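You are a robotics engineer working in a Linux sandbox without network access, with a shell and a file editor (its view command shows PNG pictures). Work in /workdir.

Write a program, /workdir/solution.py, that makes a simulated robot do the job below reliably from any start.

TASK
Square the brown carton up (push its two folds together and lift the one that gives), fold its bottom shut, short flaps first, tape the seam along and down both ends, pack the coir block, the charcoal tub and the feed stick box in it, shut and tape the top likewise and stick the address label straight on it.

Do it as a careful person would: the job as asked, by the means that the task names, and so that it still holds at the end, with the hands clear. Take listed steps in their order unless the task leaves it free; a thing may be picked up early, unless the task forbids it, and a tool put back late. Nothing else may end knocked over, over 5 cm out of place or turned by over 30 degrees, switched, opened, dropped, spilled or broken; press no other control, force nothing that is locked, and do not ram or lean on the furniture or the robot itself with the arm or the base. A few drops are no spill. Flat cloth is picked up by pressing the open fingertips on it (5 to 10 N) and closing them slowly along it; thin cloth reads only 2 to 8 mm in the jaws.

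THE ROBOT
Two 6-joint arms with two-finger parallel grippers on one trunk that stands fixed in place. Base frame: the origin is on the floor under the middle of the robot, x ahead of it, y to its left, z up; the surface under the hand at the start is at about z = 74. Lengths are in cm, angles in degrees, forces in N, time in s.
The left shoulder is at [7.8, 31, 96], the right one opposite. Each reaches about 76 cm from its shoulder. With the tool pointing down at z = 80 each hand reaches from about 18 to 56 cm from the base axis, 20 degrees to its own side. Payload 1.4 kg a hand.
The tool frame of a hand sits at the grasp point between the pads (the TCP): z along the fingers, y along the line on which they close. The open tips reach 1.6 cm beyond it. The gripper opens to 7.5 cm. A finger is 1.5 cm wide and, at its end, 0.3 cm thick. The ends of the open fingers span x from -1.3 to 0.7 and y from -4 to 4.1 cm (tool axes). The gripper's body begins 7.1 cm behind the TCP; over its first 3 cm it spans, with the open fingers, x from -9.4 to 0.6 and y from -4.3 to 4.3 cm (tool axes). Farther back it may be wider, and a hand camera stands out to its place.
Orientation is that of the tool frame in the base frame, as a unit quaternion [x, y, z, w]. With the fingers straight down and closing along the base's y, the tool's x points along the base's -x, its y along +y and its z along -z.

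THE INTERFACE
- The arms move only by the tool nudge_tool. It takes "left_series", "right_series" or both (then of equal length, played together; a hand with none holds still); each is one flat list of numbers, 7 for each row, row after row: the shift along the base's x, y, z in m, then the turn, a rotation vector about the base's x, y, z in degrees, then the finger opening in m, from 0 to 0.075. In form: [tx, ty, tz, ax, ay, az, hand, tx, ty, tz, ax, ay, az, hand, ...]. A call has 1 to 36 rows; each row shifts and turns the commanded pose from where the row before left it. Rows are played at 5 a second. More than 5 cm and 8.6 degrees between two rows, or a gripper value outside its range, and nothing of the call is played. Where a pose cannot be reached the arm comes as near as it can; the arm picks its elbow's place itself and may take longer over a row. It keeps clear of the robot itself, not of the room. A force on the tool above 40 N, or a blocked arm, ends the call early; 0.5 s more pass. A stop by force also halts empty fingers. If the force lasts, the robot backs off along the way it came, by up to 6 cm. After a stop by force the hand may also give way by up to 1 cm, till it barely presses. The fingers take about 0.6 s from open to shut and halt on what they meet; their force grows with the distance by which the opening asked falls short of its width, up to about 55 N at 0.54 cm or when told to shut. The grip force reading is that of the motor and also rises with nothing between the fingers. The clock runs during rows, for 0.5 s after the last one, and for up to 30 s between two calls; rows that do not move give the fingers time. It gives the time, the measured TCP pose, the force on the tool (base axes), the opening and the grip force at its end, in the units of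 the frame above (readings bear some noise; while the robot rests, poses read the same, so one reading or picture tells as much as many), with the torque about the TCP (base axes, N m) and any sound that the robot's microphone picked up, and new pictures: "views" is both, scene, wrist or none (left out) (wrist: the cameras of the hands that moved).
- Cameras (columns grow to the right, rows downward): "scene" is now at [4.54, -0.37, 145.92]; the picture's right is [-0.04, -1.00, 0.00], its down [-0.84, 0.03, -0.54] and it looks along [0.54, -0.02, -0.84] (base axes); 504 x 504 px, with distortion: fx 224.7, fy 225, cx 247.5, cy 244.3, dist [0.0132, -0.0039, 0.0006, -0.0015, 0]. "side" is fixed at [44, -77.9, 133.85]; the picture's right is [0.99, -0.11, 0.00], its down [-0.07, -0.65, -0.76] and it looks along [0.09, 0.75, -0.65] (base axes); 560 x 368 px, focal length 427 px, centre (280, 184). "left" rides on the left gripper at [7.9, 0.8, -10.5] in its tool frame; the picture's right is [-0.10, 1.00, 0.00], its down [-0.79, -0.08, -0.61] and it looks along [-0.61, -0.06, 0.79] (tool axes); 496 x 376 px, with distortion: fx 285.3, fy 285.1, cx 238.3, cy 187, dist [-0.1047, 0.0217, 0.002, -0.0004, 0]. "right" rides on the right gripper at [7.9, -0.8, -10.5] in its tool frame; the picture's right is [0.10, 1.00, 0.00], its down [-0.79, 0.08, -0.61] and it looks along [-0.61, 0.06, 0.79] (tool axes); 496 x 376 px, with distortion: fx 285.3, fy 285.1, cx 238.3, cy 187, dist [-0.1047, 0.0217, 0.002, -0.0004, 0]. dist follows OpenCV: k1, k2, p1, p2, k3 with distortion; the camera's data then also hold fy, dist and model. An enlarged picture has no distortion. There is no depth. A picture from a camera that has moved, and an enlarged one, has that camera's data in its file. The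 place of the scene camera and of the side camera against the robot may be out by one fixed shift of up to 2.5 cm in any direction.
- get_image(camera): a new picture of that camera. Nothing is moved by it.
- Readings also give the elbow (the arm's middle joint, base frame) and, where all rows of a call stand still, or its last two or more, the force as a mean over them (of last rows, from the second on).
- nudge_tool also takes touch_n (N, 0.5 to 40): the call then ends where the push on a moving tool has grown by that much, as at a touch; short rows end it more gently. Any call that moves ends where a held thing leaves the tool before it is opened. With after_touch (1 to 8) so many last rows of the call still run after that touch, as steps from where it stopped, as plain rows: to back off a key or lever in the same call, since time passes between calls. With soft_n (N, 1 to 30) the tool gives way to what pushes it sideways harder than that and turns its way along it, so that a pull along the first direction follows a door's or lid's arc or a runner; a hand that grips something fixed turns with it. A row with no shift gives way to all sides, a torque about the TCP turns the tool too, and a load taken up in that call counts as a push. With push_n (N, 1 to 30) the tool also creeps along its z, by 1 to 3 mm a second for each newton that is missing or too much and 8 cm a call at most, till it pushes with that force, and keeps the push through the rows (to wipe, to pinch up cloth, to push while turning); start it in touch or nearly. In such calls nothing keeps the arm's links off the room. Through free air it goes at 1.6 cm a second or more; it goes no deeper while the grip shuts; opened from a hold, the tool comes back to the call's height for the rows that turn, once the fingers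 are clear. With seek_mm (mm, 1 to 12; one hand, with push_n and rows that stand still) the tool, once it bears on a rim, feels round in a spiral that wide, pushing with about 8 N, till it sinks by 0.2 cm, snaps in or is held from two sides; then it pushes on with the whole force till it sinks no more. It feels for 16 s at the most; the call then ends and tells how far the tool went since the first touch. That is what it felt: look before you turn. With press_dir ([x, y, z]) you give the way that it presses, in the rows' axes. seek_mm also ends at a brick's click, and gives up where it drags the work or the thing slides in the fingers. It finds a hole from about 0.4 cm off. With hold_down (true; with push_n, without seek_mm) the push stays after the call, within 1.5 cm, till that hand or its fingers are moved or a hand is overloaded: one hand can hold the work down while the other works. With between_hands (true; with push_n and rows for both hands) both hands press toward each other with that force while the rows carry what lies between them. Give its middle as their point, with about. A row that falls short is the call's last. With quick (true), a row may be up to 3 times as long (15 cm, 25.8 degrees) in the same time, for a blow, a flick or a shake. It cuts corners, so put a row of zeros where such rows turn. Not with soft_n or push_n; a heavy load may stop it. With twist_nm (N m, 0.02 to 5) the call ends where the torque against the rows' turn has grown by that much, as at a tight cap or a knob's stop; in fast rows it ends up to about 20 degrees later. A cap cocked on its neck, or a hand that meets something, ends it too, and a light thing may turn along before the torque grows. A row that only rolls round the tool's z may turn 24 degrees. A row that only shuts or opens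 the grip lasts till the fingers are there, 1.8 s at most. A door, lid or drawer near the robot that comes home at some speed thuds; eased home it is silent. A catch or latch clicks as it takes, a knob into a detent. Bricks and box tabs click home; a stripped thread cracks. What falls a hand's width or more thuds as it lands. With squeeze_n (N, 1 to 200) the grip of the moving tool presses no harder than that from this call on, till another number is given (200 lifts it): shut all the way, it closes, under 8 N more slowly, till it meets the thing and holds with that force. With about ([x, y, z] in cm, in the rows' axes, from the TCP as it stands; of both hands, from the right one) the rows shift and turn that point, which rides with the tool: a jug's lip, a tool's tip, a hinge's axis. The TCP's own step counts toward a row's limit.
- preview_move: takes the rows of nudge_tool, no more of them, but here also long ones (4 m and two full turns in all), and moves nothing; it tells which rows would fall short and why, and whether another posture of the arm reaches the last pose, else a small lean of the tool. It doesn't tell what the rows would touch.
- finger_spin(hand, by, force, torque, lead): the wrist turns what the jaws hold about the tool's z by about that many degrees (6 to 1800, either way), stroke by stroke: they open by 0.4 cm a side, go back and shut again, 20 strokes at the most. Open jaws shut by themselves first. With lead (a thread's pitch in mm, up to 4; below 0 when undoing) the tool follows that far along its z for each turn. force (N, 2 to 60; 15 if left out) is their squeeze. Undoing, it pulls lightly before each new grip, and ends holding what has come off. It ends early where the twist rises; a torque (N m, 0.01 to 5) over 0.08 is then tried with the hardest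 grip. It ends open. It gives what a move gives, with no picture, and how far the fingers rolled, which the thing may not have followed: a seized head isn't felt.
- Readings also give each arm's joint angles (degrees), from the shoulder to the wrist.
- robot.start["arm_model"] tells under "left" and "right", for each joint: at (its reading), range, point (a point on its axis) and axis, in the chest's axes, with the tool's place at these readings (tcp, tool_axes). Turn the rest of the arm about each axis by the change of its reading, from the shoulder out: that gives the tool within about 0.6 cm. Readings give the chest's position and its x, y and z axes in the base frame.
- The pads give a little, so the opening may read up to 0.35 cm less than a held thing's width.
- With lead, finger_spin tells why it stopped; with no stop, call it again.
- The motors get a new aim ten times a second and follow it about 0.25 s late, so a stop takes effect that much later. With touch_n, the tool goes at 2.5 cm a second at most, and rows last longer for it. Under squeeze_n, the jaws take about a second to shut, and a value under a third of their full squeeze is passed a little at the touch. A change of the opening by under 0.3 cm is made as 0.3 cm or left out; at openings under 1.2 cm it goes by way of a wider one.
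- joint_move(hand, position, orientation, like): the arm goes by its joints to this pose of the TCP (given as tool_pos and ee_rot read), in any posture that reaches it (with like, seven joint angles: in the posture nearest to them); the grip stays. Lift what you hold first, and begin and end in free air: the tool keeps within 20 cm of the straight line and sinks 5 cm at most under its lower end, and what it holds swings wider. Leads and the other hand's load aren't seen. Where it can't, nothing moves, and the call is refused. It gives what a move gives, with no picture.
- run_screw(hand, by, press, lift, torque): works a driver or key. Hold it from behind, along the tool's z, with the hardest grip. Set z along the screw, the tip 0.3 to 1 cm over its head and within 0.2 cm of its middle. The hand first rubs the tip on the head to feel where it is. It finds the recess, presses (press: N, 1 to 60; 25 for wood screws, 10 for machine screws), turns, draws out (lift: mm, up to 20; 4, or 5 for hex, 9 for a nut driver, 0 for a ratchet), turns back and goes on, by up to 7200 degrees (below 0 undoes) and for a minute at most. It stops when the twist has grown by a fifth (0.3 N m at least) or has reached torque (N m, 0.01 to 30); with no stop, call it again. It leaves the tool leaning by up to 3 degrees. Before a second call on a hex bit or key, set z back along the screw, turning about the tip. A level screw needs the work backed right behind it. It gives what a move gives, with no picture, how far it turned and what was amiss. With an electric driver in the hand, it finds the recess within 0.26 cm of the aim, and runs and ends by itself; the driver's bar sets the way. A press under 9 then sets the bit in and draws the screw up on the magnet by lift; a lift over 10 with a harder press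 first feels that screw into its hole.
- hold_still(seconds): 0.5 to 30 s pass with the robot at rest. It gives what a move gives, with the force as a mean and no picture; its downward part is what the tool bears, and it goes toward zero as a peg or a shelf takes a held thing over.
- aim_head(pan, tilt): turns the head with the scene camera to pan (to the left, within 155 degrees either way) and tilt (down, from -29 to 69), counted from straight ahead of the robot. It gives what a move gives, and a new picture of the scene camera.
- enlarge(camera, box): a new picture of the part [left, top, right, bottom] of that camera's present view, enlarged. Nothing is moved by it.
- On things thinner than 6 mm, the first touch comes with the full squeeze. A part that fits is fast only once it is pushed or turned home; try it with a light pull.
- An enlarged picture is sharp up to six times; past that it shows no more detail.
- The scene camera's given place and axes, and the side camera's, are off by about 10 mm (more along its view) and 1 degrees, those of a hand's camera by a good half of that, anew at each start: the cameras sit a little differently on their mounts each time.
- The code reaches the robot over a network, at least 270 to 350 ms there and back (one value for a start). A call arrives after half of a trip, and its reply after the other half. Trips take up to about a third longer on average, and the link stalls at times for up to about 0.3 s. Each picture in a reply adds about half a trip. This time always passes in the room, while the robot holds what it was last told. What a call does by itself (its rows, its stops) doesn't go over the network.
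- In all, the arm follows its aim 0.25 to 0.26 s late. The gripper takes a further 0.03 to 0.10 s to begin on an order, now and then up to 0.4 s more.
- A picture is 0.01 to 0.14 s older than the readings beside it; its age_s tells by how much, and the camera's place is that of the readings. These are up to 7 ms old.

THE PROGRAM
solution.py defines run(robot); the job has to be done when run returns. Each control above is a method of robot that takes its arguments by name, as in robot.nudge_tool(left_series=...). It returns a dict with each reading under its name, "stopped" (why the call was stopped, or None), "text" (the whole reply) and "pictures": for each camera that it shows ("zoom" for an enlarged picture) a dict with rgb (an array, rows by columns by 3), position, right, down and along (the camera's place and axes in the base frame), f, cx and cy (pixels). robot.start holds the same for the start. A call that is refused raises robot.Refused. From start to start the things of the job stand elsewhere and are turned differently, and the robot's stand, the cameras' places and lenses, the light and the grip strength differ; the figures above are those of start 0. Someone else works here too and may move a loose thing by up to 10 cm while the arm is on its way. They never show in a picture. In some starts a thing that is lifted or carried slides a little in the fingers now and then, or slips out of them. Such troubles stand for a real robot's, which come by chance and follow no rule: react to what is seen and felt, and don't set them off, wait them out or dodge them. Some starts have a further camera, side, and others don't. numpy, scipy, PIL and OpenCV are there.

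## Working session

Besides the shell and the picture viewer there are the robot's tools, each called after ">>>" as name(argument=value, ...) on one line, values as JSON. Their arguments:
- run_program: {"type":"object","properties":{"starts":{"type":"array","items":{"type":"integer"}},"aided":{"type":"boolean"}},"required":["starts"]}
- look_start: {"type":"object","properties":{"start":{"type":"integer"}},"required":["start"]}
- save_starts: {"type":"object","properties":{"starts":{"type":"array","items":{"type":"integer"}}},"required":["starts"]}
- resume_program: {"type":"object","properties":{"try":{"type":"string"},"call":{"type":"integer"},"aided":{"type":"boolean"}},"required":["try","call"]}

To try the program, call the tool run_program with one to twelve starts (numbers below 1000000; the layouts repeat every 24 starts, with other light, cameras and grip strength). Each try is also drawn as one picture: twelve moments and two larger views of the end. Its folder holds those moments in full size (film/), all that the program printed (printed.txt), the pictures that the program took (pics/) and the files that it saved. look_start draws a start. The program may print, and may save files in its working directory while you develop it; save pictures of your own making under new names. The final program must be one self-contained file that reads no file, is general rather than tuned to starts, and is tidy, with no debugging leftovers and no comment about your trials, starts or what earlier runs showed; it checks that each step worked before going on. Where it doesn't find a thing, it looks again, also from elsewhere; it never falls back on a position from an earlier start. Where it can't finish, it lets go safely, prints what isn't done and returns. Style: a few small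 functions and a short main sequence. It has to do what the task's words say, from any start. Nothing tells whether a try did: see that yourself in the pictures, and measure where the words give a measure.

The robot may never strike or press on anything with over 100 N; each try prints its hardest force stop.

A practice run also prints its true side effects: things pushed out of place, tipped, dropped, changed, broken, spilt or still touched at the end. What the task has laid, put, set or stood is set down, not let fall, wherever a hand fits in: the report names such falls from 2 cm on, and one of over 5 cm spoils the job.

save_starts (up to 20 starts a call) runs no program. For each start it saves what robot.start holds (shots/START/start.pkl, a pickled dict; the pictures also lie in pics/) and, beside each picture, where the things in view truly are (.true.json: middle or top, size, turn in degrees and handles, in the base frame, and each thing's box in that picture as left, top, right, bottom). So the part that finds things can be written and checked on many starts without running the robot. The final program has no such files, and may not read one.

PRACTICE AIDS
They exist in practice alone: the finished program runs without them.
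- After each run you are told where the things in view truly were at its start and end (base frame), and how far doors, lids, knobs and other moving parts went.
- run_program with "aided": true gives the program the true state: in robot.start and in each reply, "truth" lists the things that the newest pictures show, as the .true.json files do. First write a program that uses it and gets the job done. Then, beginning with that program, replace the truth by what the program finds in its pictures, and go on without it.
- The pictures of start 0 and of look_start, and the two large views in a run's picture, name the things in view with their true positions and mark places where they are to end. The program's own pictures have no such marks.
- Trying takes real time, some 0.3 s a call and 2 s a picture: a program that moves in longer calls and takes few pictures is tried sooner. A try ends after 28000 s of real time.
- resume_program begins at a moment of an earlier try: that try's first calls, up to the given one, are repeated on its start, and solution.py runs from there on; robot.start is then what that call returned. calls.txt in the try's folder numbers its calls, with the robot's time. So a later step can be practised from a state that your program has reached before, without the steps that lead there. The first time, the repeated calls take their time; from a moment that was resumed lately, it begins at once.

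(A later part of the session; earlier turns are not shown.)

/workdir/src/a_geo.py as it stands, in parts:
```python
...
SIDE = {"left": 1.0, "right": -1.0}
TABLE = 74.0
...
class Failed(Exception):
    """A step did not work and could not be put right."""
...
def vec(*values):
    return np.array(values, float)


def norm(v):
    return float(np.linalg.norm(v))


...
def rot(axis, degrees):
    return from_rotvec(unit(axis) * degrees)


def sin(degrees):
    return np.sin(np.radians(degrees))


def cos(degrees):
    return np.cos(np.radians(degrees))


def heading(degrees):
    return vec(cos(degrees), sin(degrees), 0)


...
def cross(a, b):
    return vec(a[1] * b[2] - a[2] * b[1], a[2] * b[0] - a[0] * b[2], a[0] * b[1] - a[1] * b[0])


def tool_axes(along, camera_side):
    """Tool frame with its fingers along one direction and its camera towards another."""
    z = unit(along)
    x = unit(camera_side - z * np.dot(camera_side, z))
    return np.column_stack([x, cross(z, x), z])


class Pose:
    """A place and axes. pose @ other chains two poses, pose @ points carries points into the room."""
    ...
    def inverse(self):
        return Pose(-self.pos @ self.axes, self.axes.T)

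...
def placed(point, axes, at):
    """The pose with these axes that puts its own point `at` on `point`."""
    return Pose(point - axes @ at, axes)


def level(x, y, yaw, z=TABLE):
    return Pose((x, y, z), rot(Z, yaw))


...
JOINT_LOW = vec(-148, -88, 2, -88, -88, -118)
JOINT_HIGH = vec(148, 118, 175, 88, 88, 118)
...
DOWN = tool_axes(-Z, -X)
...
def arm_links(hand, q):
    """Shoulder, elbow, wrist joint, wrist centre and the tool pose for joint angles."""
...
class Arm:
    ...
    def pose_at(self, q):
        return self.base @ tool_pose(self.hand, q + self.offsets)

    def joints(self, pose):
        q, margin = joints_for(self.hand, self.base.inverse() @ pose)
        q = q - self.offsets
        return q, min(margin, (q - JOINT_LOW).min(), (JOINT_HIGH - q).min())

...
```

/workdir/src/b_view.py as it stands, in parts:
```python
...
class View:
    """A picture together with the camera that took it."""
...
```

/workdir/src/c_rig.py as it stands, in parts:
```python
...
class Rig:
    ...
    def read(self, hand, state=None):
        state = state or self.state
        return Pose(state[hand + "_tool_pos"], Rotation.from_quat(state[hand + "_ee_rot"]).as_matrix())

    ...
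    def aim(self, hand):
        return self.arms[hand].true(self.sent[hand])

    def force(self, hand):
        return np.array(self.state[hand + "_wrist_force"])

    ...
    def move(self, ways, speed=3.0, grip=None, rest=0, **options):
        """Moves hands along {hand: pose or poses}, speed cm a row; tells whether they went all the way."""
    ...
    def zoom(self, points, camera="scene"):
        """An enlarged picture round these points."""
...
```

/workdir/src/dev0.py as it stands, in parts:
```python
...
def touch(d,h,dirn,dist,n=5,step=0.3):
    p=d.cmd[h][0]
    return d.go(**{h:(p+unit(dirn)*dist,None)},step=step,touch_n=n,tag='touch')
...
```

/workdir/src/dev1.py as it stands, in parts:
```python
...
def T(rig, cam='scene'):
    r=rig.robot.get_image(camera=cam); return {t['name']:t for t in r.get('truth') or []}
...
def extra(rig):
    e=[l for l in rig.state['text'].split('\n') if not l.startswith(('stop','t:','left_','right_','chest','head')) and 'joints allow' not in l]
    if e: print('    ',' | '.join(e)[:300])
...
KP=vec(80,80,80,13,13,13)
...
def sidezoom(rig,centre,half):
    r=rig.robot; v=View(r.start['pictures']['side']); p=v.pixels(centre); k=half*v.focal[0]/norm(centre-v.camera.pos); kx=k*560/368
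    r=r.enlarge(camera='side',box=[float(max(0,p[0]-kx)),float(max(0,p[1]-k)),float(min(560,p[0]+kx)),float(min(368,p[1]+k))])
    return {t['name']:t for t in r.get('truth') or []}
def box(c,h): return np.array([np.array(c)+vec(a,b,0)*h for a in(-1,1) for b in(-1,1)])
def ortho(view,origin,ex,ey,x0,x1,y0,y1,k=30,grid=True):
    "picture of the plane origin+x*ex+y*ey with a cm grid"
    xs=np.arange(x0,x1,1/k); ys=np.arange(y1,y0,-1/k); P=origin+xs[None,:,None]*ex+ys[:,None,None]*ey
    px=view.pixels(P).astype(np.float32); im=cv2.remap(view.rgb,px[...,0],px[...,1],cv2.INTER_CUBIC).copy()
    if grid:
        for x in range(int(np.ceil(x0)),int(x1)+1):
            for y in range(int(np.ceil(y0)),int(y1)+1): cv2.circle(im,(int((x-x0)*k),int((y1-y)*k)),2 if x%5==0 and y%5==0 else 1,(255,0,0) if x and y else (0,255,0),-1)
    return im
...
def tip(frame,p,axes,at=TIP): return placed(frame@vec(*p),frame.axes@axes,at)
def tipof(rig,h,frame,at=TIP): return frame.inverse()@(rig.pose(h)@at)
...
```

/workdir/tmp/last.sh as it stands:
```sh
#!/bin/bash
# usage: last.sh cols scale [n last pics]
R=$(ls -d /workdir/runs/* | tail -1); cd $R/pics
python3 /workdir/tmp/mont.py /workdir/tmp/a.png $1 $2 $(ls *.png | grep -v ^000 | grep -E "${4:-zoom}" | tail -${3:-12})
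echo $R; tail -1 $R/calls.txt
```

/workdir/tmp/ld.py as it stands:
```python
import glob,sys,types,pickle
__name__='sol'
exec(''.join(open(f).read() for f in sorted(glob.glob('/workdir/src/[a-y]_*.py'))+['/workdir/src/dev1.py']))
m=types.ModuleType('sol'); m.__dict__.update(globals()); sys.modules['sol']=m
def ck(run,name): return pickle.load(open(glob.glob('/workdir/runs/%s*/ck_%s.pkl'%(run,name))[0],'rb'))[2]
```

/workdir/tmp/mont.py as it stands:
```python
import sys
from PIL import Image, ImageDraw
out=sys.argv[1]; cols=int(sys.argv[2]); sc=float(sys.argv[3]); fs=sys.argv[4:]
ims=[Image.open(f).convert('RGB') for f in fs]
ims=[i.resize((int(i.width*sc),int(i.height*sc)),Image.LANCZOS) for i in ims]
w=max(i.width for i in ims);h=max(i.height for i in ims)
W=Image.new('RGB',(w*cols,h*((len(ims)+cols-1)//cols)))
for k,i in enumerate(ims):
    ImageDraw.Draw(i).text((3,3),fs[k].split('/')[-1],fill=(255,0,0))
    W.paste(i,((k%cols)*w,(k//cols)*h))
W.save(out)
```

View /workdir/tmp/a.png

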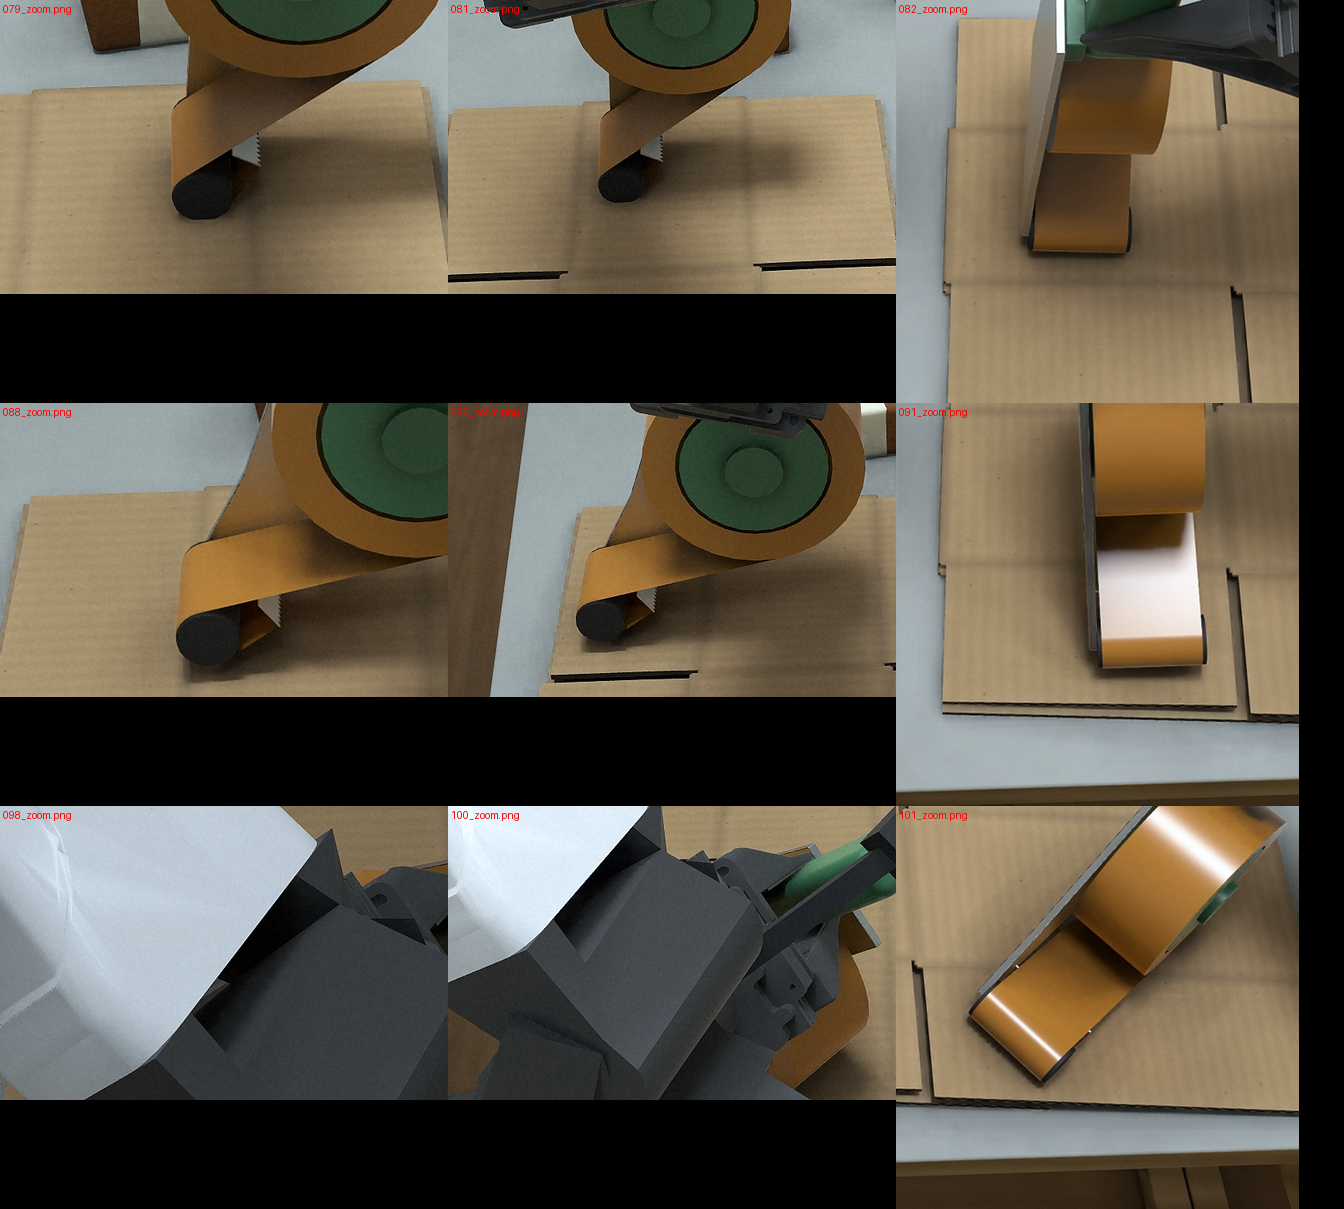

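```bash
cd /workdir
cat tmp/lay.py | head -30; python3 tmp/lay.py
```

```text
import json,pickle
exec(open('src/kin.py').read())
np.set_printoptions(precision=0,suppress=True,linewidth=190)
for s in range(24):
    T={}
    for c in('scene','side','left','right'):
        for t in json.load(open('shots/%d/pics/000_%s.true.json'%(s,c)))['things']: T[t['name']]=t
    b=T['brown carton back wall']; yaw=bearing(-np.array(b['axis'])); u=heading(yaw); v=heading(yaw+90); c=np.array(b['centre'])+15*v
    dl=lambda p,h='left':np.linalg.norm((p-arm_base(h))[:2])
    def loc(n,h=None):
        if n not in T: return '      ?      '
        p=np.array(T[n]['centre']); return '%3.0f,%3.0f'%((p-c)@u,(p-c)@v)+(' y%4.0f'%wrap(T[n]['yaw']-yaw+(90 if 'lab' in n else 0)) if h else '')+' d%2.0f'%dl(p,h or 'left')
    print('%2d'%s,'%2.0f,%3.0f'%tuple(c[:2]),'yaw%4.0f'%yaw,'L:fold %2.0f ctr %2.0f R:ctr %2.0f fold %2.0f'%(dl(c+11*v),dl(c),dl(c,'right'),dl(c-26*v,'right')),'|coir',loc('coir block'),'|tub',loc('charcoal tub'),'|box',loc('feed stick box'),'|lab',loc('address label','left'),'|gun',loc('green tape gun','right'))
 0 45,-14 yaw  -3 L:fold 52 ctr 59 R:ctr 43 fold 39 |coir   2, 17 d50 |tub  22, 13 d70 |box   4, 30 d47 |lab  16, 27 y  10 d60 |gun   4,-35 y   8 d45
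 1 43,-14 yaw  -0 L:fold 50 ctr 58 R:ctr 40 fold 38 |coir  -9, 18 d39 |tub  -8, 30 d33 |box   3, 28 d43 |lab  12, 22 y   0 d54 |gun       ?      
 2 37, -9 yaw  -2 L:fold 42 ctr 50 R:ctr 38 fold 30 |coir   3, 22 d39 |tub  -9, 27 d26 |box   3, 33 d36 |lab  20, 24 y   9 d54 |gun  10,-33 y  14 d42
 3 46, -5 yaw   3 L:fold 46 ctr 53 R:ctr 48 fold 42 |coir  -7, 20 d36 |tub   3, 28 d42 |box   3, 18 d45 |lab  13, 22 y -12 d53 |gun   4,-33 y  -2 d47
 4 45,-18 yaw  -2 L:fold 54 ctr 62 R:ctr 41 fold 41 |coir  -4, 17 d47 |tub -17, 26 d31 |box  -9, 27 d38 |lab  10, 22 y -24 d56 |gun       ?      
 5 38, -7 yaw  23 L:fold 39 ctr 49 R:ctr 39 fold 42 |coir  -1, 20 d30 |tub   9, 16 d39 |box   8, 28 d29 |lab  23, 14 y -24 d49 |gun       ?      
 6 43,-14 yaw   2 L:fold 49 ctr 57 R:ctr 41 fold 39 |coir -13, 15 d37 |tub -17, 29 d24 |box  -8, 24 d35 |lab   9, 21 y -16 d50 |gun       ?      
 7 44,-26 yaw  37 L:fold 57 ctr 68 R:ctr 38 fold 56 |coir   8, 19 d48 |tub  14, 24 d45 |box  20, 15 d55 |lab  27,  6 y -31 d66 |gun -16,-32 y -38 d54
 8 41,-22 yaw  21 L:fold 52 ctr 62 R:ctr 36 fold 47 |coir   6, 23 d42 |tub  15, 14 d55 |box  18, 24 d49 |lab  30, 15 y -15 d63 |gun  -6,-38 y -11 d52
 9 33,-18 yaw  23 L:fold 44 ctr 55 R:ctr 30 fold 40 |coir   3, 22 d35 |tub  14, 21 d40 |box  19, 28 d36 |lab  26, 18 y -26 d49 |gun  -7,-34 y -34 d41
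10 38,-13 yaw  -7 L:fold 46 ctr 54 R:ctr 36 fold 30 |coir  -6, 15 d39 |tub  -9, 25 d31 |box   6, 20 d47 |lab  15, 21 y -19 d55 |gun  12,-33 y  13 d43
11 37,-19 yaw   9 L:fold 48 ctr 58 R:ctr 33 fold 38 |coir   6, 17 d46 |tub  -5, 24 d35 |box   8, 27 d41 |lab  22, 18 y -29 d57 |gun   1,-42 y  -4 d49
12 50, -9 yaw -30 L:fold 57 ctr 58 R:ctr 49 fold 31 |coir -21, 12 d36 |tub -27, 19 d31 |box -14, 24 d45 |lab  -2, 26 y   9 d57 |gun  18,-31 y  43 d47
13 29,-17 yaw  10 L:fold 42 ctr 53 R:ctr 27 fold 31 |coir   3, 27 d30 |tub  17, 15 d48 |box  16, 26 d39 |lab  28, 21 y -16 d52 |gun       ?      
14 39,-16 yaw  20 L:fold 46 ctr 56 R:ctr 36 fold 43 |coir  -0, 20 d37 |tub   5, 32 d30 |box  15, 24 d43 |lab  26, 18 y -18 d56 |gun  -6,-36 y -12 d45
15 43,-10 yaw  -0 L:fold 47 ctr 54 R:ctr 42 fold 37 |coir  -9, 18 d36 |tub -12, 27 d27 |box   2, 22 d43 |lab  12, 22 y   0 d52 |gun       ?      
16 49,-16 yaw  10 L:fold 54 ctr 63 R:ctr 45 fold 49 |coir   1, 19 d48 |tub   0, 29 d42 |box  13, 26 d54 |lab  21, 18 y -17 d65 |gun  -0,-33 y   9 d52
17 34, -8 yaw -26 L:fold 43 ctr 47 R:ctr 35 fold 16 |coir -17, 14 d26 |tub -23, 23 d18 |box  -8, 19 d33 |lab  -0, 26 y  48 d41 |gun  14,-33 y  27 d30
18 43,-16 yaw  26 L:fold 48 ctr 59 R:ctr 40 fold 49 |coir   0, 20 d40 |tub   5, 30 d33 |box  15, 22 d45 |lab  23, 16 y -12 d55 |gun       ?      
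19 42,-14 yaw   9 L:fold 48 ctr 57 R:ctr 39 fold 41 |coir  -7, 19 d37 |tub  -4, 29 d32 |box   9, 23 d46 |lab  18, 16 y -18 d57 |gun       ?      
20 45,-15 yaw  16 L:fold 50 ctr 60 R:ctr 42 fold 47 |coir   3, 19 d46 |tub   5, 27 d41 |box  15, 22 d52 |lab  24, 18 y -15 d61 |gun       ?      
21 53,-24 yaw  -0 L:fold 64 ctr 72 R:ctr 47 fold 51 |coir  -9, 18 d53 |tub -15, 29 d41 |box   3, 18 d62 |lab  12, 22 y   0 d67 |gun       ?      
22 40,-21 yaw   6 L:fold 52 ctr 61 R:ctr 35 fold 41 |coir  -3, 21 d42 |tub   0, 31 d37 |box   8, 19 d51 |lab  22, 18 y -18 d62 |gun   6,-35 y   9 d51
23 53,-24 yaw   5 L:fold 63 ctr 72 R:ctr 47 fold 53 |coir  -3, 17 d56 |tub -11, 26 d45 |box   3, 26 d55 |lab  15, 21 y  -1 d69 |gun       ?      
```

```bash
cd /workdir && cat > tmp/t.py <<'E'
exec(open('/workdir/tmp/ld.py').read())
ims=[]
for s in range(24):
    st=pickle.load(open('shots/%d/start.pkl'%s,'rb')); v=View(st['pictures']['scene']); w=View(st['pictures']['side'])
    im=ortho(v,vec(0,0,74),-Y,X,-45,75,5,105,k=2.6,grid=False).copy()
    for x in (20,40,60,80):
        for y in (-60,-30,0,30): cv2.circle(im,(int((45-y)*2.6),int((105-x)*2.6)),1,(255,0,0),-1)
    cv2.putText(im,str(s),(2,14),0,.5,(255,0,0),1); ims.append(im)
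cv2.imwrite('tmp/a.png',np.vstack([np.hstack(ims[i*6:i*6+6]) for i in range(4)])[...,::-1])
E
python3 tmp/t.py
```

```text
(no output)
```

View /workdir/tmp/a.png

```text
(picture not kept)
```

```bash
cd /workdir && cat > src/e_plan.py <<'E'

# ---------------------------------------------------------------- keeping clear of things

FINGER = np.array([(x, y, z, r) for xs, y, z, r in (
    ((0.45, -0.15), 0.1, 1.38, 0.22), ((0.35, -0.9), 0.15, 0.5, 0.33), ((0.3, -0.9, -2.1), 0.25, -0.6, 0.4),
    ((0.15, -1.6, -3.3), 0.45, -2, 0.55), ((-0.1, -2.6, -5), 0.8, -3.5, 0.8),
    ((-0.4, -3, -5.5, -8.2), 1.2, -5.2, 1.15)) for x in xs])
PALM = np.array([(x, y, -7.25, 1.15) for x in (-0.2, -3.1, -6, -8.9) for y in (-2.9, 0, 2.9)]
                + [(-4.4, 0, -10.5, 3.1), (-4.4, 0, -13.5, 3.1), (1, 0, -11, 1.6), (4.5, 0, -11.5, 1.6),
                   (8.2, -1.3, -11.8, 2), (8.2, 1.3, -11.8, 2)])
LINK_RADII = vec(4.3, 4.3, 4.3, 4, 4, 4, 4, 5, 4, 4, 4)
STAND = [(Pose((-3, 0, 70)), vec(17, 45, 19.3)), (Pose((0, 0, 120)), vec(5, 5, 32))]


def carried(pose, balls):
    return np.column_stack([pose @ balls[:, :3], balls[:, 3]])


def hand_balls(width):
    finger = FINGER + (0, width / 2, 0, 0)
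    return np.vstack([finger, finger * (1, -1, 1, 1), PALM])


def link_balls(arm, q):
    shoulder, elbow, joint, centre, _ = arm_links(arm.hand, q + arm.offsets)
    points = [centre, (centre + joint) / 2, *np.linspace(joint, elbow, 6), *np.linspace(elbow, shoulder, 6)[1:4]]
    return np.column_stack([arm.base @ points, LINK_RADII])


def ball_gap(these, those):
    apart = np.linalg.norm(these[:, None, :3] - those[None, :, :3], axis=2)
    return (apart - these[:, 3:] - those[:, 3]).min()


class Boxes:
    """Obstacles, each a pose and its half sizes."""

    def __init__(self, boxes):
        self.pos = np.array([pose.pos for pose, _ in boxes])[:, None]
        self.axes = np.array([pose.axes for pose, _ in boxes])
        self.half = np.array([half for _, half in boxes])[:, None]

    def gaps(self, balls):
        out = abs((balls[:, :3] - self.pos) @ self.axes) - self.half
        return (np.linalg.norm(np.maximum(out, 0), axis=2) + np.minimum(out.max(2), 0)).min(0) - balls[:, 3]


def tool_turns(max_tilt=90, step=15, about=-Z):
    """Tool axes that point within max_tilt of a direction, with the camera on every side."""
    frame = tool_axes(about, X if abs(about[0]) < 0.9 else Z)
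    return [frame @ rot(heading(side), tilt) @ rot(Z, roll)
            for tilt in np.arange(0, max_tilt + 1, step)
            for side in np.linspace(0, 360, max(1, round(360 * sin(tilt) / step)), endpoint=False)
            for roll in np.arange(0, 360, 1.5 * step)]


class Space:
    """Knows what stands in the room, rates hand poses by the room they leave and finds ways between them."""

    def __init__(self, rig):
        self.rig, self.stand = rig, Boxes(STAND)
        self.things = {"table": [(Pose((90, 0, TABLE - 20)), vec(80, 120, 20))]}
        self.loads = {hand: np.zeros((0, 4)) for hand in SIDE}

    def boxes(self, without=(), more=()):
        return Boxes([box for name, boxes in self.things.items() if name not in without for box in boxes] + list(more))

    def balls(self, hand, pose=None, width=None, q=None):
        pose = pose or self.rig.aim(hand)
        width = self.rig.width(hand) if width is None else width
        q = self.rig.arms[hand].joints(pose)[0] if q is None else q
        return np.vstack([carried(pose, np.vstack([hand_balls(width), self.loads[hand]])),
                          link_balls(self.rig.arms[hand], q)])

    def other(self, hand):
        return self.balls("left" if hand == "right" else "right")

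    def room(self, hand, pose, boxes, width=None, other=None, touch=None):
        """The least of the pose's margins, in cm; touch = (point, radius) marks the part that is meant to touch."""
        q, margin = self.rig.arms[hand].joints(pose)
        if margin < 0:
            return margin / 5
        balls = self.balls(hand, pose, width, q)
        gaps = boxes.gaps(balls)
        if touch is not None:
            gaps += 3 * np.clip(1.5 - np.linalg.norm(balls[:, :3] - touch[0], axis=1) / touch[1], 0, 1)
        apart = 9 if other is None else ball_gap(balls, other) - 1.5
        return min(margin / 5, gaps.min(), self.stand.gaps(balls[:-2]).min() - 1.5, apart)

    @staticmethod
    def best(options, rooms, what, cost=lambda option: 0, enough=2.0, least=0.2):
        """The option with the most room for its cost; rooms(option) yields its margins one by one."""
        chosen, top = None, -np.inf
        for option in sorted(options, key=cost):
            price, room = cost(option), enough
            if enough - price <= top:
                break
            for margin in rooms(option):
                room = min(room, margin)
                if room < least or room - price <= top:
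                    break
            else:
                chosen, top = option, room - price
        if chosen is None:
            raise Failed("found no way to " + what)
        return chosen

    def way(self, hand, goal, width=None):
        """A free way by the joints from where the hand is to the goal."""
        arm, start, boxes, other = self.rig.arms[hand], self.rig.aim(hand), self.boxes(), self.other(hand)
        room = lambda pose: self.room(hand, pose, boxes, width, other)
        ends = [(pose, room(pose)) for pose in (start, goal)]

        def leg(a, b):
            poses = [arm.pose_at(q) for q in np.linspace(a, b, int(abs(b - a).max() / 4) + 2)[1:]]
            needed = lambda pose: min(1.8, *(at - 0.15 + 0.12 * norm(pose.pos - end.pos) for end, at in ends))
            return poses if all(room(pose) >= needed(pose) for pose in poses[::-1]) else None

        trees = [[(arm.joints(pose)[0], [])] for pose in (start, goal)]
        first, last = trees[0][0][0], trees[1][0][0]
        random, middle = np.random.default_rng(0), first
        for attempt in range(500):
            links = []
            for tree in trees:
                q, path = min(tree, key=lambda node: norm(node[0] - middle))
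                links.append(leg(q, middle))
                if links[-1]:
                    tree.append((middle, path + links[-1]))
            if all(links):
                return trees[0][-1][1] + trees[1][-1][1][-2::-1] + [goal]
            spread = vec(12, 12, 12, 18, 18, 18) * min(0.6 + attempt / 40, 2.5)
            middle = first + (last - first) * random.uniform(-0.1, 1.1) + spread * random.normal(size=6)
            middle = np.clip(middle - (0, 8, 0, 0, 0, 0), JOINT_LOW + 12, JOINT_HIGH - 12)
        raise Failed("found no free way for the %s hand" % hand)

    def travel(self, hand, goal, width=None, speed=4.5, rest=0):
        if not self.rig.move({hand: self.way(hand, goal, width)}, speed=speed, grip=width, rest=rest):
            raise Failed("the %s arm was stopped on its way" % hand)

E
cat > src/f_carton.py <<'E'

# ---------------------------------------------------------------- the carton

LENGTH, WIDTH, HEIGHT, CARD = 22.0, 15.0, 10.2, 0.3
LONG, SHORT = ("front", "back"), ("left", "right")
BOTTOM, TOP = -1, 1


class Carton:
    """Its own x runs from bottom to top, y from the right wall to the left one, z from the front wall to the back."""

    def __init__(self, pose, angle=2.0, flaps=None):
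        self.pose, self.angle = pose, angle
        self.flaps = dict(flaps or {(wall, end): 0.0 for wall in LONG + SHORT for end in (BOTTOM, TOP)})

    def changed(self, pose=None, angle=None, flaps=()):
        return Carton(pose or self.pose, self.angle if angle is None else angle, {**self.flaps, **dict(flaps)})

    def wall(self, name):
        """The middle of a wall's inner face, with x to the top and z outwards."""
        slant = WIDTH / 2 * vec(0, -cos(self.angle), sin(self.angle))
        across = vec(0, sin(self.angle), cos(self.angle))
        middle, out = {"front": (0 * Z, -Z), "back": (2 * slant, Z), "left": (slant + Y * LENGTH / 2, across),
                       "right": (slant - Y * LENGTH / 2, -across)}[name]
        return self.pose @ Pose(middle + Z * CARD, np.column_stack([X, cross(out, X), out]))

    def flap(self, name, end, angle=None):
        """The middle of a flap's crease, with x along the flap to its free edge and z outwards."""
        angle = self.flaps[name, end] if angle is None else angle
        crease = HEIGHT / 2 - (0.4 if name in SHORT else 0)
        return self.wall(name) @ Pose(X * end * crease, rot(Z, 90 - 90 * end) @ rot(Y, angle))

    def panels(self):
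        panels = {}
        for name, span, depth in [(name, LENGTH, 7.6) for name in LONG] + [(name, WIDTH, 7.5) for name in SHORT]:
            height = HEIGHT / 2 - (0.4 if name in SHORT else 0)
            panels[name] = self.wall(name) @ Pose(Z * CARD / 2), vec(height, span / 2, CARD / 2)
            for end in (BOTTOM, TOP):
                panels[name, end] = (self.flap(name, end) @ Pose((depth / 2, 0, CARD / 2)),
                                     vec(depth / 2, span / 2 - 0.35, CARD / 2))
        return panels

    def boxes(self, without=()):
        return [box for name, box in self.panels().items() if name not in without]

    def fold(self, side):
        """The left fold, which stays on the table, or the right one, which rises."""
        slant = WIDTH * vec(0, -cos(self.angle), sin(self.angle))
        return self.pose @ (Z * CARD + (Y * LENGTH / 2 if side == "left" else slant - Y * LENGTH / 2))

E
cat >> src/dev1.py <<'E'
def allT(rig,cams=('scene','side')):
    t={}
    for c in cams:
        if c in rig.robot.start['pictures']: t.update(T(rig,c))
    return t
def fit_carton(t,prior):
    c=prior.changed(); obs={}
    for n,x in t.items():
        if n.startswith('brown carton') and 'now' in x:
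            w=n.split()[2:]
            if w[1]=='wall':
                c.angle=180-x['now'] if w[0]=='back' else x['now']; obs[w[0]]=x['centre']
            else:
                k=(w[0],BOTTOM if w[1]=='bottom' else TOP); c.flaps[k]=x['now']; obs[k]=x['centre']
    if 'brown carton' in t: obs['front']=t['brown carton']['centre']
    if len(obs)<3: print('few parts',list(obs)); return c
    P=c.changed(pose=Pose()).panels(); a=np.array([P[k][0].pos for k in obs]); b=np.array(list(obs.values()))
    R=Rotation.align_vectors(b-b.mean(0),a-a.mean(0))[0].as_matrix(); c.pose=Pose(b.mean(0)-R@a.mean(0),R); c.err=abs(c.pose@a-b).max(); return c
def cshow(c,tag=''):
    print('  ',tag,'carton',c.pose.pos,'u',c.pose.axes[:,0],'v',c.pose.axes[:,1],'ang %.1f'%c.angle,' '.join('%s%s=%.0f'%(k[0][0],'bt'[k[1]>0],a) for k,a in sorted(c.flaps.items(),key=lambda i:i[0][::-1]) if abs(a)>.6),'err %.2f'%getattr(c,'err',0))
def see(job,tag='',h=22,side=False):
    "true carton state, from a scene zoom's truth"
    rig=job.rig; c=job.carton.pose@vec(0,0,7); rig.zoom(box(c,h)); t={t['name']:t for t in rig.robot.log[-1][3].get('truth') or []}
    if side: t.update(sidezoom(rig,c,h*.8))
    job.carton=fit_carton(t,job.carton); job.space.things['carton']=job.carton.boxes(); cshow(job.carton,tag); return t
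def tbox(x,grow=0): return (level(*x['centre'][:2],x['yaw'],x['centre'][2]),np.array(x['size'])/2+grow)
def setup(job):
    rig=job.rig; job.space=S=Space(rig); job.carton=Carton(job.flat); t=job.T=allT(rig)
    for n in('coir block','charcoal tub','feed stick box','green tape gun'): S.things[n]=[tbox(t[n])]
    l=t['address label']; S.things['feeder']=[(level(*l['centre'][:2],l['yaw']+90,77.75)@Pose((1.5,0,0)),vec(7.5,6,3.8))]
    S.things['carton']=job.carton.boxes(); see(job,'start')
E
cat > tmp/e.py <<'E'
G0=level(46.9,-49,5); ROLLER=vec(14.2,-5.1,3.0)
def grasp(t,x=-5.5): return Pose((x,-1.7,2.6),tool_axes(vec(sin(t),0,-cos(t)),-X))
def gun_at(p,d,lean):
    gx=-(Z*cos(lean)+d*sin(lean)); gy=-d*cos(lean)+Z*sin(lean)
    return placed(p,np.column_stack([gx,gy,cross(gx,gy)]),ROLLER)
def gs(job,tag):
    rig=job.rig; g=rig.pose('right')@job.g.inverse(); a=rig.aim('right')@job.g.inverse()
    print(tag,'roller',g@ROLLER,'cmd',a@ROLLER,'F',rig.force('right').round(0),'T',rig.state['right_torque'],'w',rig.width('right'),(rig.state['stopped'] or '')[:50]); extra(rig)
def ease(job):
    rig,S=job.rig,job.space; F=job.flat; c=Carton(F)
    LA=tool_axes(vec(sin(32),-.15,-cos(32)),Y); hold=lambda u,w:tip(F,(u,1,w),LA)
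    S.travel('left',hold(-13.8,4),width=0); rig.move({'left':hold(-13.8,-1.5)},speed=.3,touch_n=7); z0=tipof(rig,'left',F)[2]; st(rig,'table',F,'left')
    rig.move({'left':[hold(-13.8,z0+.65),hold(-12.0,z0+.65),hold(-12.0,z0-.35)]},speed=.4,rest=2); st(rig,'hold',F,'left')
    push=lambda th,d:tip(F,(-3,-11-15*cos(th)-.4+d,max(.1,15*sin(th)-.9)),DOWN)
    S.travel('right',push(0,-1)+Z*8,width=0); rig.move({'right':push(0,-1)+Z*1},speed=2); rig.move({'right':push(0,-1)-Z*1.5},speed=.3,touch_n=7); st(rig,'table',F,'right')
    rig.move({'right':[push(0,-1)+Z*.1,push(0,2.5)+Z*.1]},speed=.5,rest=1); st(rig,'push',F)
    for a,b in((4,20),(20,38),(38,55)):
        rig.move({'right':[push(th,2.5)+Z*(.9*max(0,1-th/30)) for th in np.linspace(a,b,5)]},speed=.6,rest=1); st(rig,'arc%d'%b,F); see(job)
    rig.move({'right':[push(35,-.5),push(30,-3)+Z*3]},speed=1); rig.move({'left':[hold(-12.5,1),hold(-17,5)]},speed=1); see(job,'released')
BACK=vec(-2.2,0,-.2)
def squeeze(job):
    rig,S=job.rig,job.space; c=job.carton; F=c.pose; th0=c.angle
    RA=tool_axes(vec(0,sin(15),-cos(15)),-Y)
    slide=lambda th:-7*min(1,max(0,(th-th0)/(80-th0)))
    LA=lambda th:tool_axes(rot(X,-np.interp(th,(30,90,120),(8,32,54)))@-Z,-X)
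    left=lambda th,d:tip(F,(-1,11.5+slide(th)-d,.25),LA(th))
    right=lambda th,d:tip(F,(-1,-11.3-15*cos(th)+slide(th)+d,.5+15*sin(th)),RA,BACK)
    S.travel('left',left(th0,-1)+Z*8); rig.move({'left':left(th0,-1)},speed=1.5)
    S.travel('right',right(th0,-2.5)+Z*4,width=5); rig.move({'right':right(th0,-2.5)},speed=1.5)
    rig.move({'left':left(th0,1.5),'right':right(th0,1.5)},speed=.6,rest=1); st(rig,'sq',F); a=th0
    for b in (45,70,90,105,120):
        ths=np.linspace(a,b,5)[1:]; a=b
        rig.move({'left':[left(t,1.5) for t in ths],'right':[right(t,1.5) for t in ths]},speed=.8,rest=1); st(rig,'sq%d'%b,F); see(job,side=b in(90,120))
    ths=np.linspace(120,85,6)
    rig.move({'left':[left(120,0) for t in ths],'right':[right(t,-(120-t)/12)+Z*(120-t)/35 for t in ths]},speed=.8)
    rig.move({'left':left(120,-3)+Z*3,'right':rig.aim('right')+Z*5}); see(job,'released')
E
./m setup,ease 021 cal
```

```text
-- setup done, call 38, t 109
-- ease done, call 54, t 138
resume 021_start0 call 35
```

```bash
cd /workdir && ./m setup,ease,squeeze 021 cal
```

```text
-- setup done, call 38, t 109
-- ease done, call 54, t 138
-- squeeze done, call 74, t 166
resume 021_start0 call 35
```

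>>> resume_program(try="021_start0", call=35, aided=true)

```text
start 0: the program ran to its end; ended at 194 s after 39 calls; force stops 1, the hardest at 42 N; side effects: swap coir is still touched; picture: runs/028_start0/film.png
truly, at the start (base frame, cm): coir block middle [48.6, 3.6, 75.8], turned 7.0 degrees; brown carton inside top [40.8, -13.5, 81.8], turned -93.0 degrees; charcoal tub middle [68.4, -2.0, 76.8], turned -6.0 degrees; feed stick box middle [50.8, 15.9, 75.5], turned -97.0 degrees; address label middle [62.9, 12.0, 81.5], turned -83.0 degrees; brown carton back bottom flap middle [35.5, -28.2, 75.1], turned to 0.0 degrees (shut 90.0, open 0.0); brown carton front bottom flap middle [36.3, -13.2, 74.2], turned to 0.0 degrees (shut 90.0, open 0.0); brown carton right bottom flap middle [35.7, -31.7, 74.4], turned to -0.0 degrees (shut 90.0, open 0.0); brown carton left bottom flap middle [36.9, -9.7, 74.8], turned to 0.0 degrees (shut 90.0, open 0.0); brown carton back wall middle [44.4, -28.7, 75.1], turned to 178.0 degrees (shut 90.0, open 0.0); brown carton right wall middle [44.1, -32.2, 74.4], turned to 2.0 degrees (shut 90.0, open 0.0); brown carton left wall middle [45.4, -10.2, 74.8], turned to 2.0 degrees (shut 90.0, open 0.0); brown carton back top flap middle [53.2, -29.2, 75.1], turned to 0.0 degrees (shut 90.0, open 0.0); brown carton front top flap middle [54.1, -14.2, 74.2], turned to 0.0 degrees (shut 90.0, open 0.0); brown carton left top flap middle [53.9, -10.7, 74.8], turned to 0.0 degrees (shut 90.0, open 0.0); green tape gun middle [46.9, -49.0, 76.9], turned 5.0 degrees
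truly, at the end (base frame, cm): brown carton middle [46.1, -18.1, 74.2], turned -92.0 degrees; coir block middle [49.1, 6.7, 76.9], turned -6.0 degrees; brown carton inside top [41.6, -18.0, 81.8], turned -92.0 degrees; charcoal tub middle [68.4, -2.0, 76.8], turned -6.0 degrees; feed stick box middle [50.8, 15.9, 75.5], turned -97.0 degrees; address label middle [62.9, 12.0, 81.5], turned -83.0 degrees; brown carton left wall middle [46.2, -14.6, 74.8], turned to 2.0 degrees (shut 90.0, open 0.0); brown carton left bottom flap middle [37.7, -14.3, 74.8], turned to 0.1 degrees (shut 90.0, open 0.0); brown carton left top flap middle [54.6, -14.8, 74.8], turned to 0.2 degrees (shut 90.0, open 0.0); brown carton front bottom flap middle [37.2, -17.8, 74.2], turned to 0.2 degrees (shut 90.0, open 0.0); brown carton front top flap middle [54.9, -18.3, 74.2], turned to 0.0 degrees (shut 90.0, open 0.0); brown carton back wall middle [45.6, -33.1, 75.1], turned to 178.0 degrees (shut 90.0, open 0.0); brown carton right wall middle [45.5, -36.6, 74.4], turned to 2.0 degrees (shut 90.0, open 0.0); brown carton back bottom flap middle [36.8, -32.8, 75.1], turned to 0.4 degrees (shut 90.0, open 0.0); brown carton right bottom flap middle [37.0, -36.3, 74.4], turned to -0.0 degrees (shut 90.0, open 0.0); brown carton back top flap middle [54.5, -33.3, 75.1], turned to 0.4 degrees (shut 90.0, open 0.0)
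truly, parts that move: brown carton back bottom flap turns from 90 (shut) to 0 (open) degrees: 0 at the start, 0 to 0.4 on the way, 0.4 at the end; brown carton front bottom flap turns from 90 (shut) to 0 (open) degrees: 0 at the start, 0 to 0.2 on the way, 0.2 at the end; brown carton right bottom flap turns from 90 (shut) to 0 (open) degrees: -0 at the start, -0 to -0 on the way, -0 at the end; brown carton left bottom flap turns from 90 (shut) to 0 (open) degrees: 0 at the start, 0 to 0.3 on the way, 0.1 at the end; brown carton back wall turns from 90 (shut) to 0 (open) degrees: 178 at the start, 178 to 178 on the way, 178 at the end; brown carton right wall turns from 90 (shut) to 0 (open) degrees: 2 at the start, 2 to 2 on the way, 2 at the end; brown carton left wall turns from 90 (shut) to 0 (open) degrees: 2 at the start, 2 to 2.1 on the way, 2 at the end; brown carton back top flap turns from 90 (shut) to 0 (open) degrees: 0 at the start, 0 to 0.4 on the way, 0.4 at the end
25   0.41] cmd [-12.     1.    -0.26] F [-0.  1.  2.] 
arc55 r tip [ -2.99 -17.59  11.12] cmd [ -3.   -17.5   11.39] F [ 0. -1. -2.] 
    carton [ 45.92 -11.92  74.09] u [ 1.   -0.06  0.  ] v [0.06 1.   0.  ] ang 2.0  err 0.08
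   released carton [ 46.   -11.92  74.08] u [ 1.   -0.07  0.  ] v [0.07 1.   0.  ] ang 2.0  err 0.08
-- ease done, call 54, t 152
sq l tip [-0.78  9.93  0.88] cmd [-1.   10.    0.25] F [-2.  1.  1.] 
sq r tip [ -1.36 -29.91  -0.33] cmd [ -1.   -26.64  -1.34] F [-5. -9. 27.] 
  !! call 60 ["left hand out of reach, approached as far as the arm can: row 1 (row 1: the arm can't take that pose from this posture; short by 0.4 cm and 0.0 degrees)"] [[33.5, 83.9, 0.0, 16.1, 76.2, 82.2, 27.9], [-13.6, 40.1, 0.0, 103.9, 36.6, 85.1, -99.1]]
sq45 l tip [-0.78  9.93  0.88] cmd [-0.78  9.93  0.88] F [-1. -0.  1.] 
sq45 r tip [ -1.21 -30.    -0.1 ] cmd [ -1.21 -30.    -0.1 ] F [-0. -6. 16.] 
    carton [ 46.   -11.91  74.07] u [ 1.   -0.07 -0.  ] v [0.07 1.   0.  ] ang 2.0  err 0.08
sq70 l tip [-1.2   9.21  0.72] cmd [-1.    3.9   0.25] F [ 5. 20. 28.] 
sq70 r tip [ -0.37 -24.23  11.32] cmd [ -1.   -22.89  12.24] F [ -0. -17.   3.] 
    carton [ 46.14 -11.43  77.37] u [ 1.   -0.05  0.  ] v [ 0.05  0.95 -0.3 ] ang 2.0  err 0.08
  !! call 64 ['stops so far: 1, the hardest at 42 N', 'stopped in row 6 (left hand): the force on the tool passed its limit at 42 N (the readings are from after the stop); the commanded pose is now the measured one'] [[32.6, 72.0, 0.0, 41.2, 60.9, 77.5, 26.7], [-5.8, 25.3, 0.0, 95.5, 57.3, 84.1, -96.3]]
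sq90 l tip [-1.5   9.67  0.84] cmd [-1.5   9.67  0.84] F [-5.  3.  1.] stopped in row 6 (left hand): the force 
sq90 r tip [ -0.17 -24.51  12.35] cmd [ -0.17 -24.51  12.35] F [-0. -0.  1.] stopped in row 6 (left hand): the force 
    carton [ 45.99 -11.42  74.08] u [ 1.   -0.05 -0.  ] v [0.05 1.   0.  ] ang 2.0  err 0.09
sq105 l tip [-0.95  2.36  0.88] cmd [-1.    3.    0.25] F [1. 1. 4.] 
sq105 r tip [ -1.08 -14.15  12.49] cmd [ -1.   -14.77  12.63] F [2. 0. 1.] 
    carton [ 46.06 -18.08  74.08] u [ 1.   -0.03  0.  ] v [0.03 1.   0.  ] ang 2.0  err 0.09
sq120 l tip [-0.61  1.97  1.21] cmd [-1.    3.    0.25] F [-4. -1.  6.] 
sq120 r tip [ -1.14 -10.38  11.09] cmd [ -1.   -11.15  11.13] F [-1. -1.  1.] 
    carton [ 46.06 -18.08  74.08] u [ 1.   -0.03  0.  ] v [0.03 1.   0.  ] ang 2.0  err 0.09
   released carton [ 46.06 -18.08  74.08] u [ 1.   -0.03  0.  ] v [0.03 1.   0.  ] ang 2.0  err 0.09
-- squeeze done, call 74, t 193
```

```bash
cd /workdir && tmp/last.sh 4 .7 12 'zoom'
```

```text
/workdir/runs/028_start0
74 193.6 s enlarge
```

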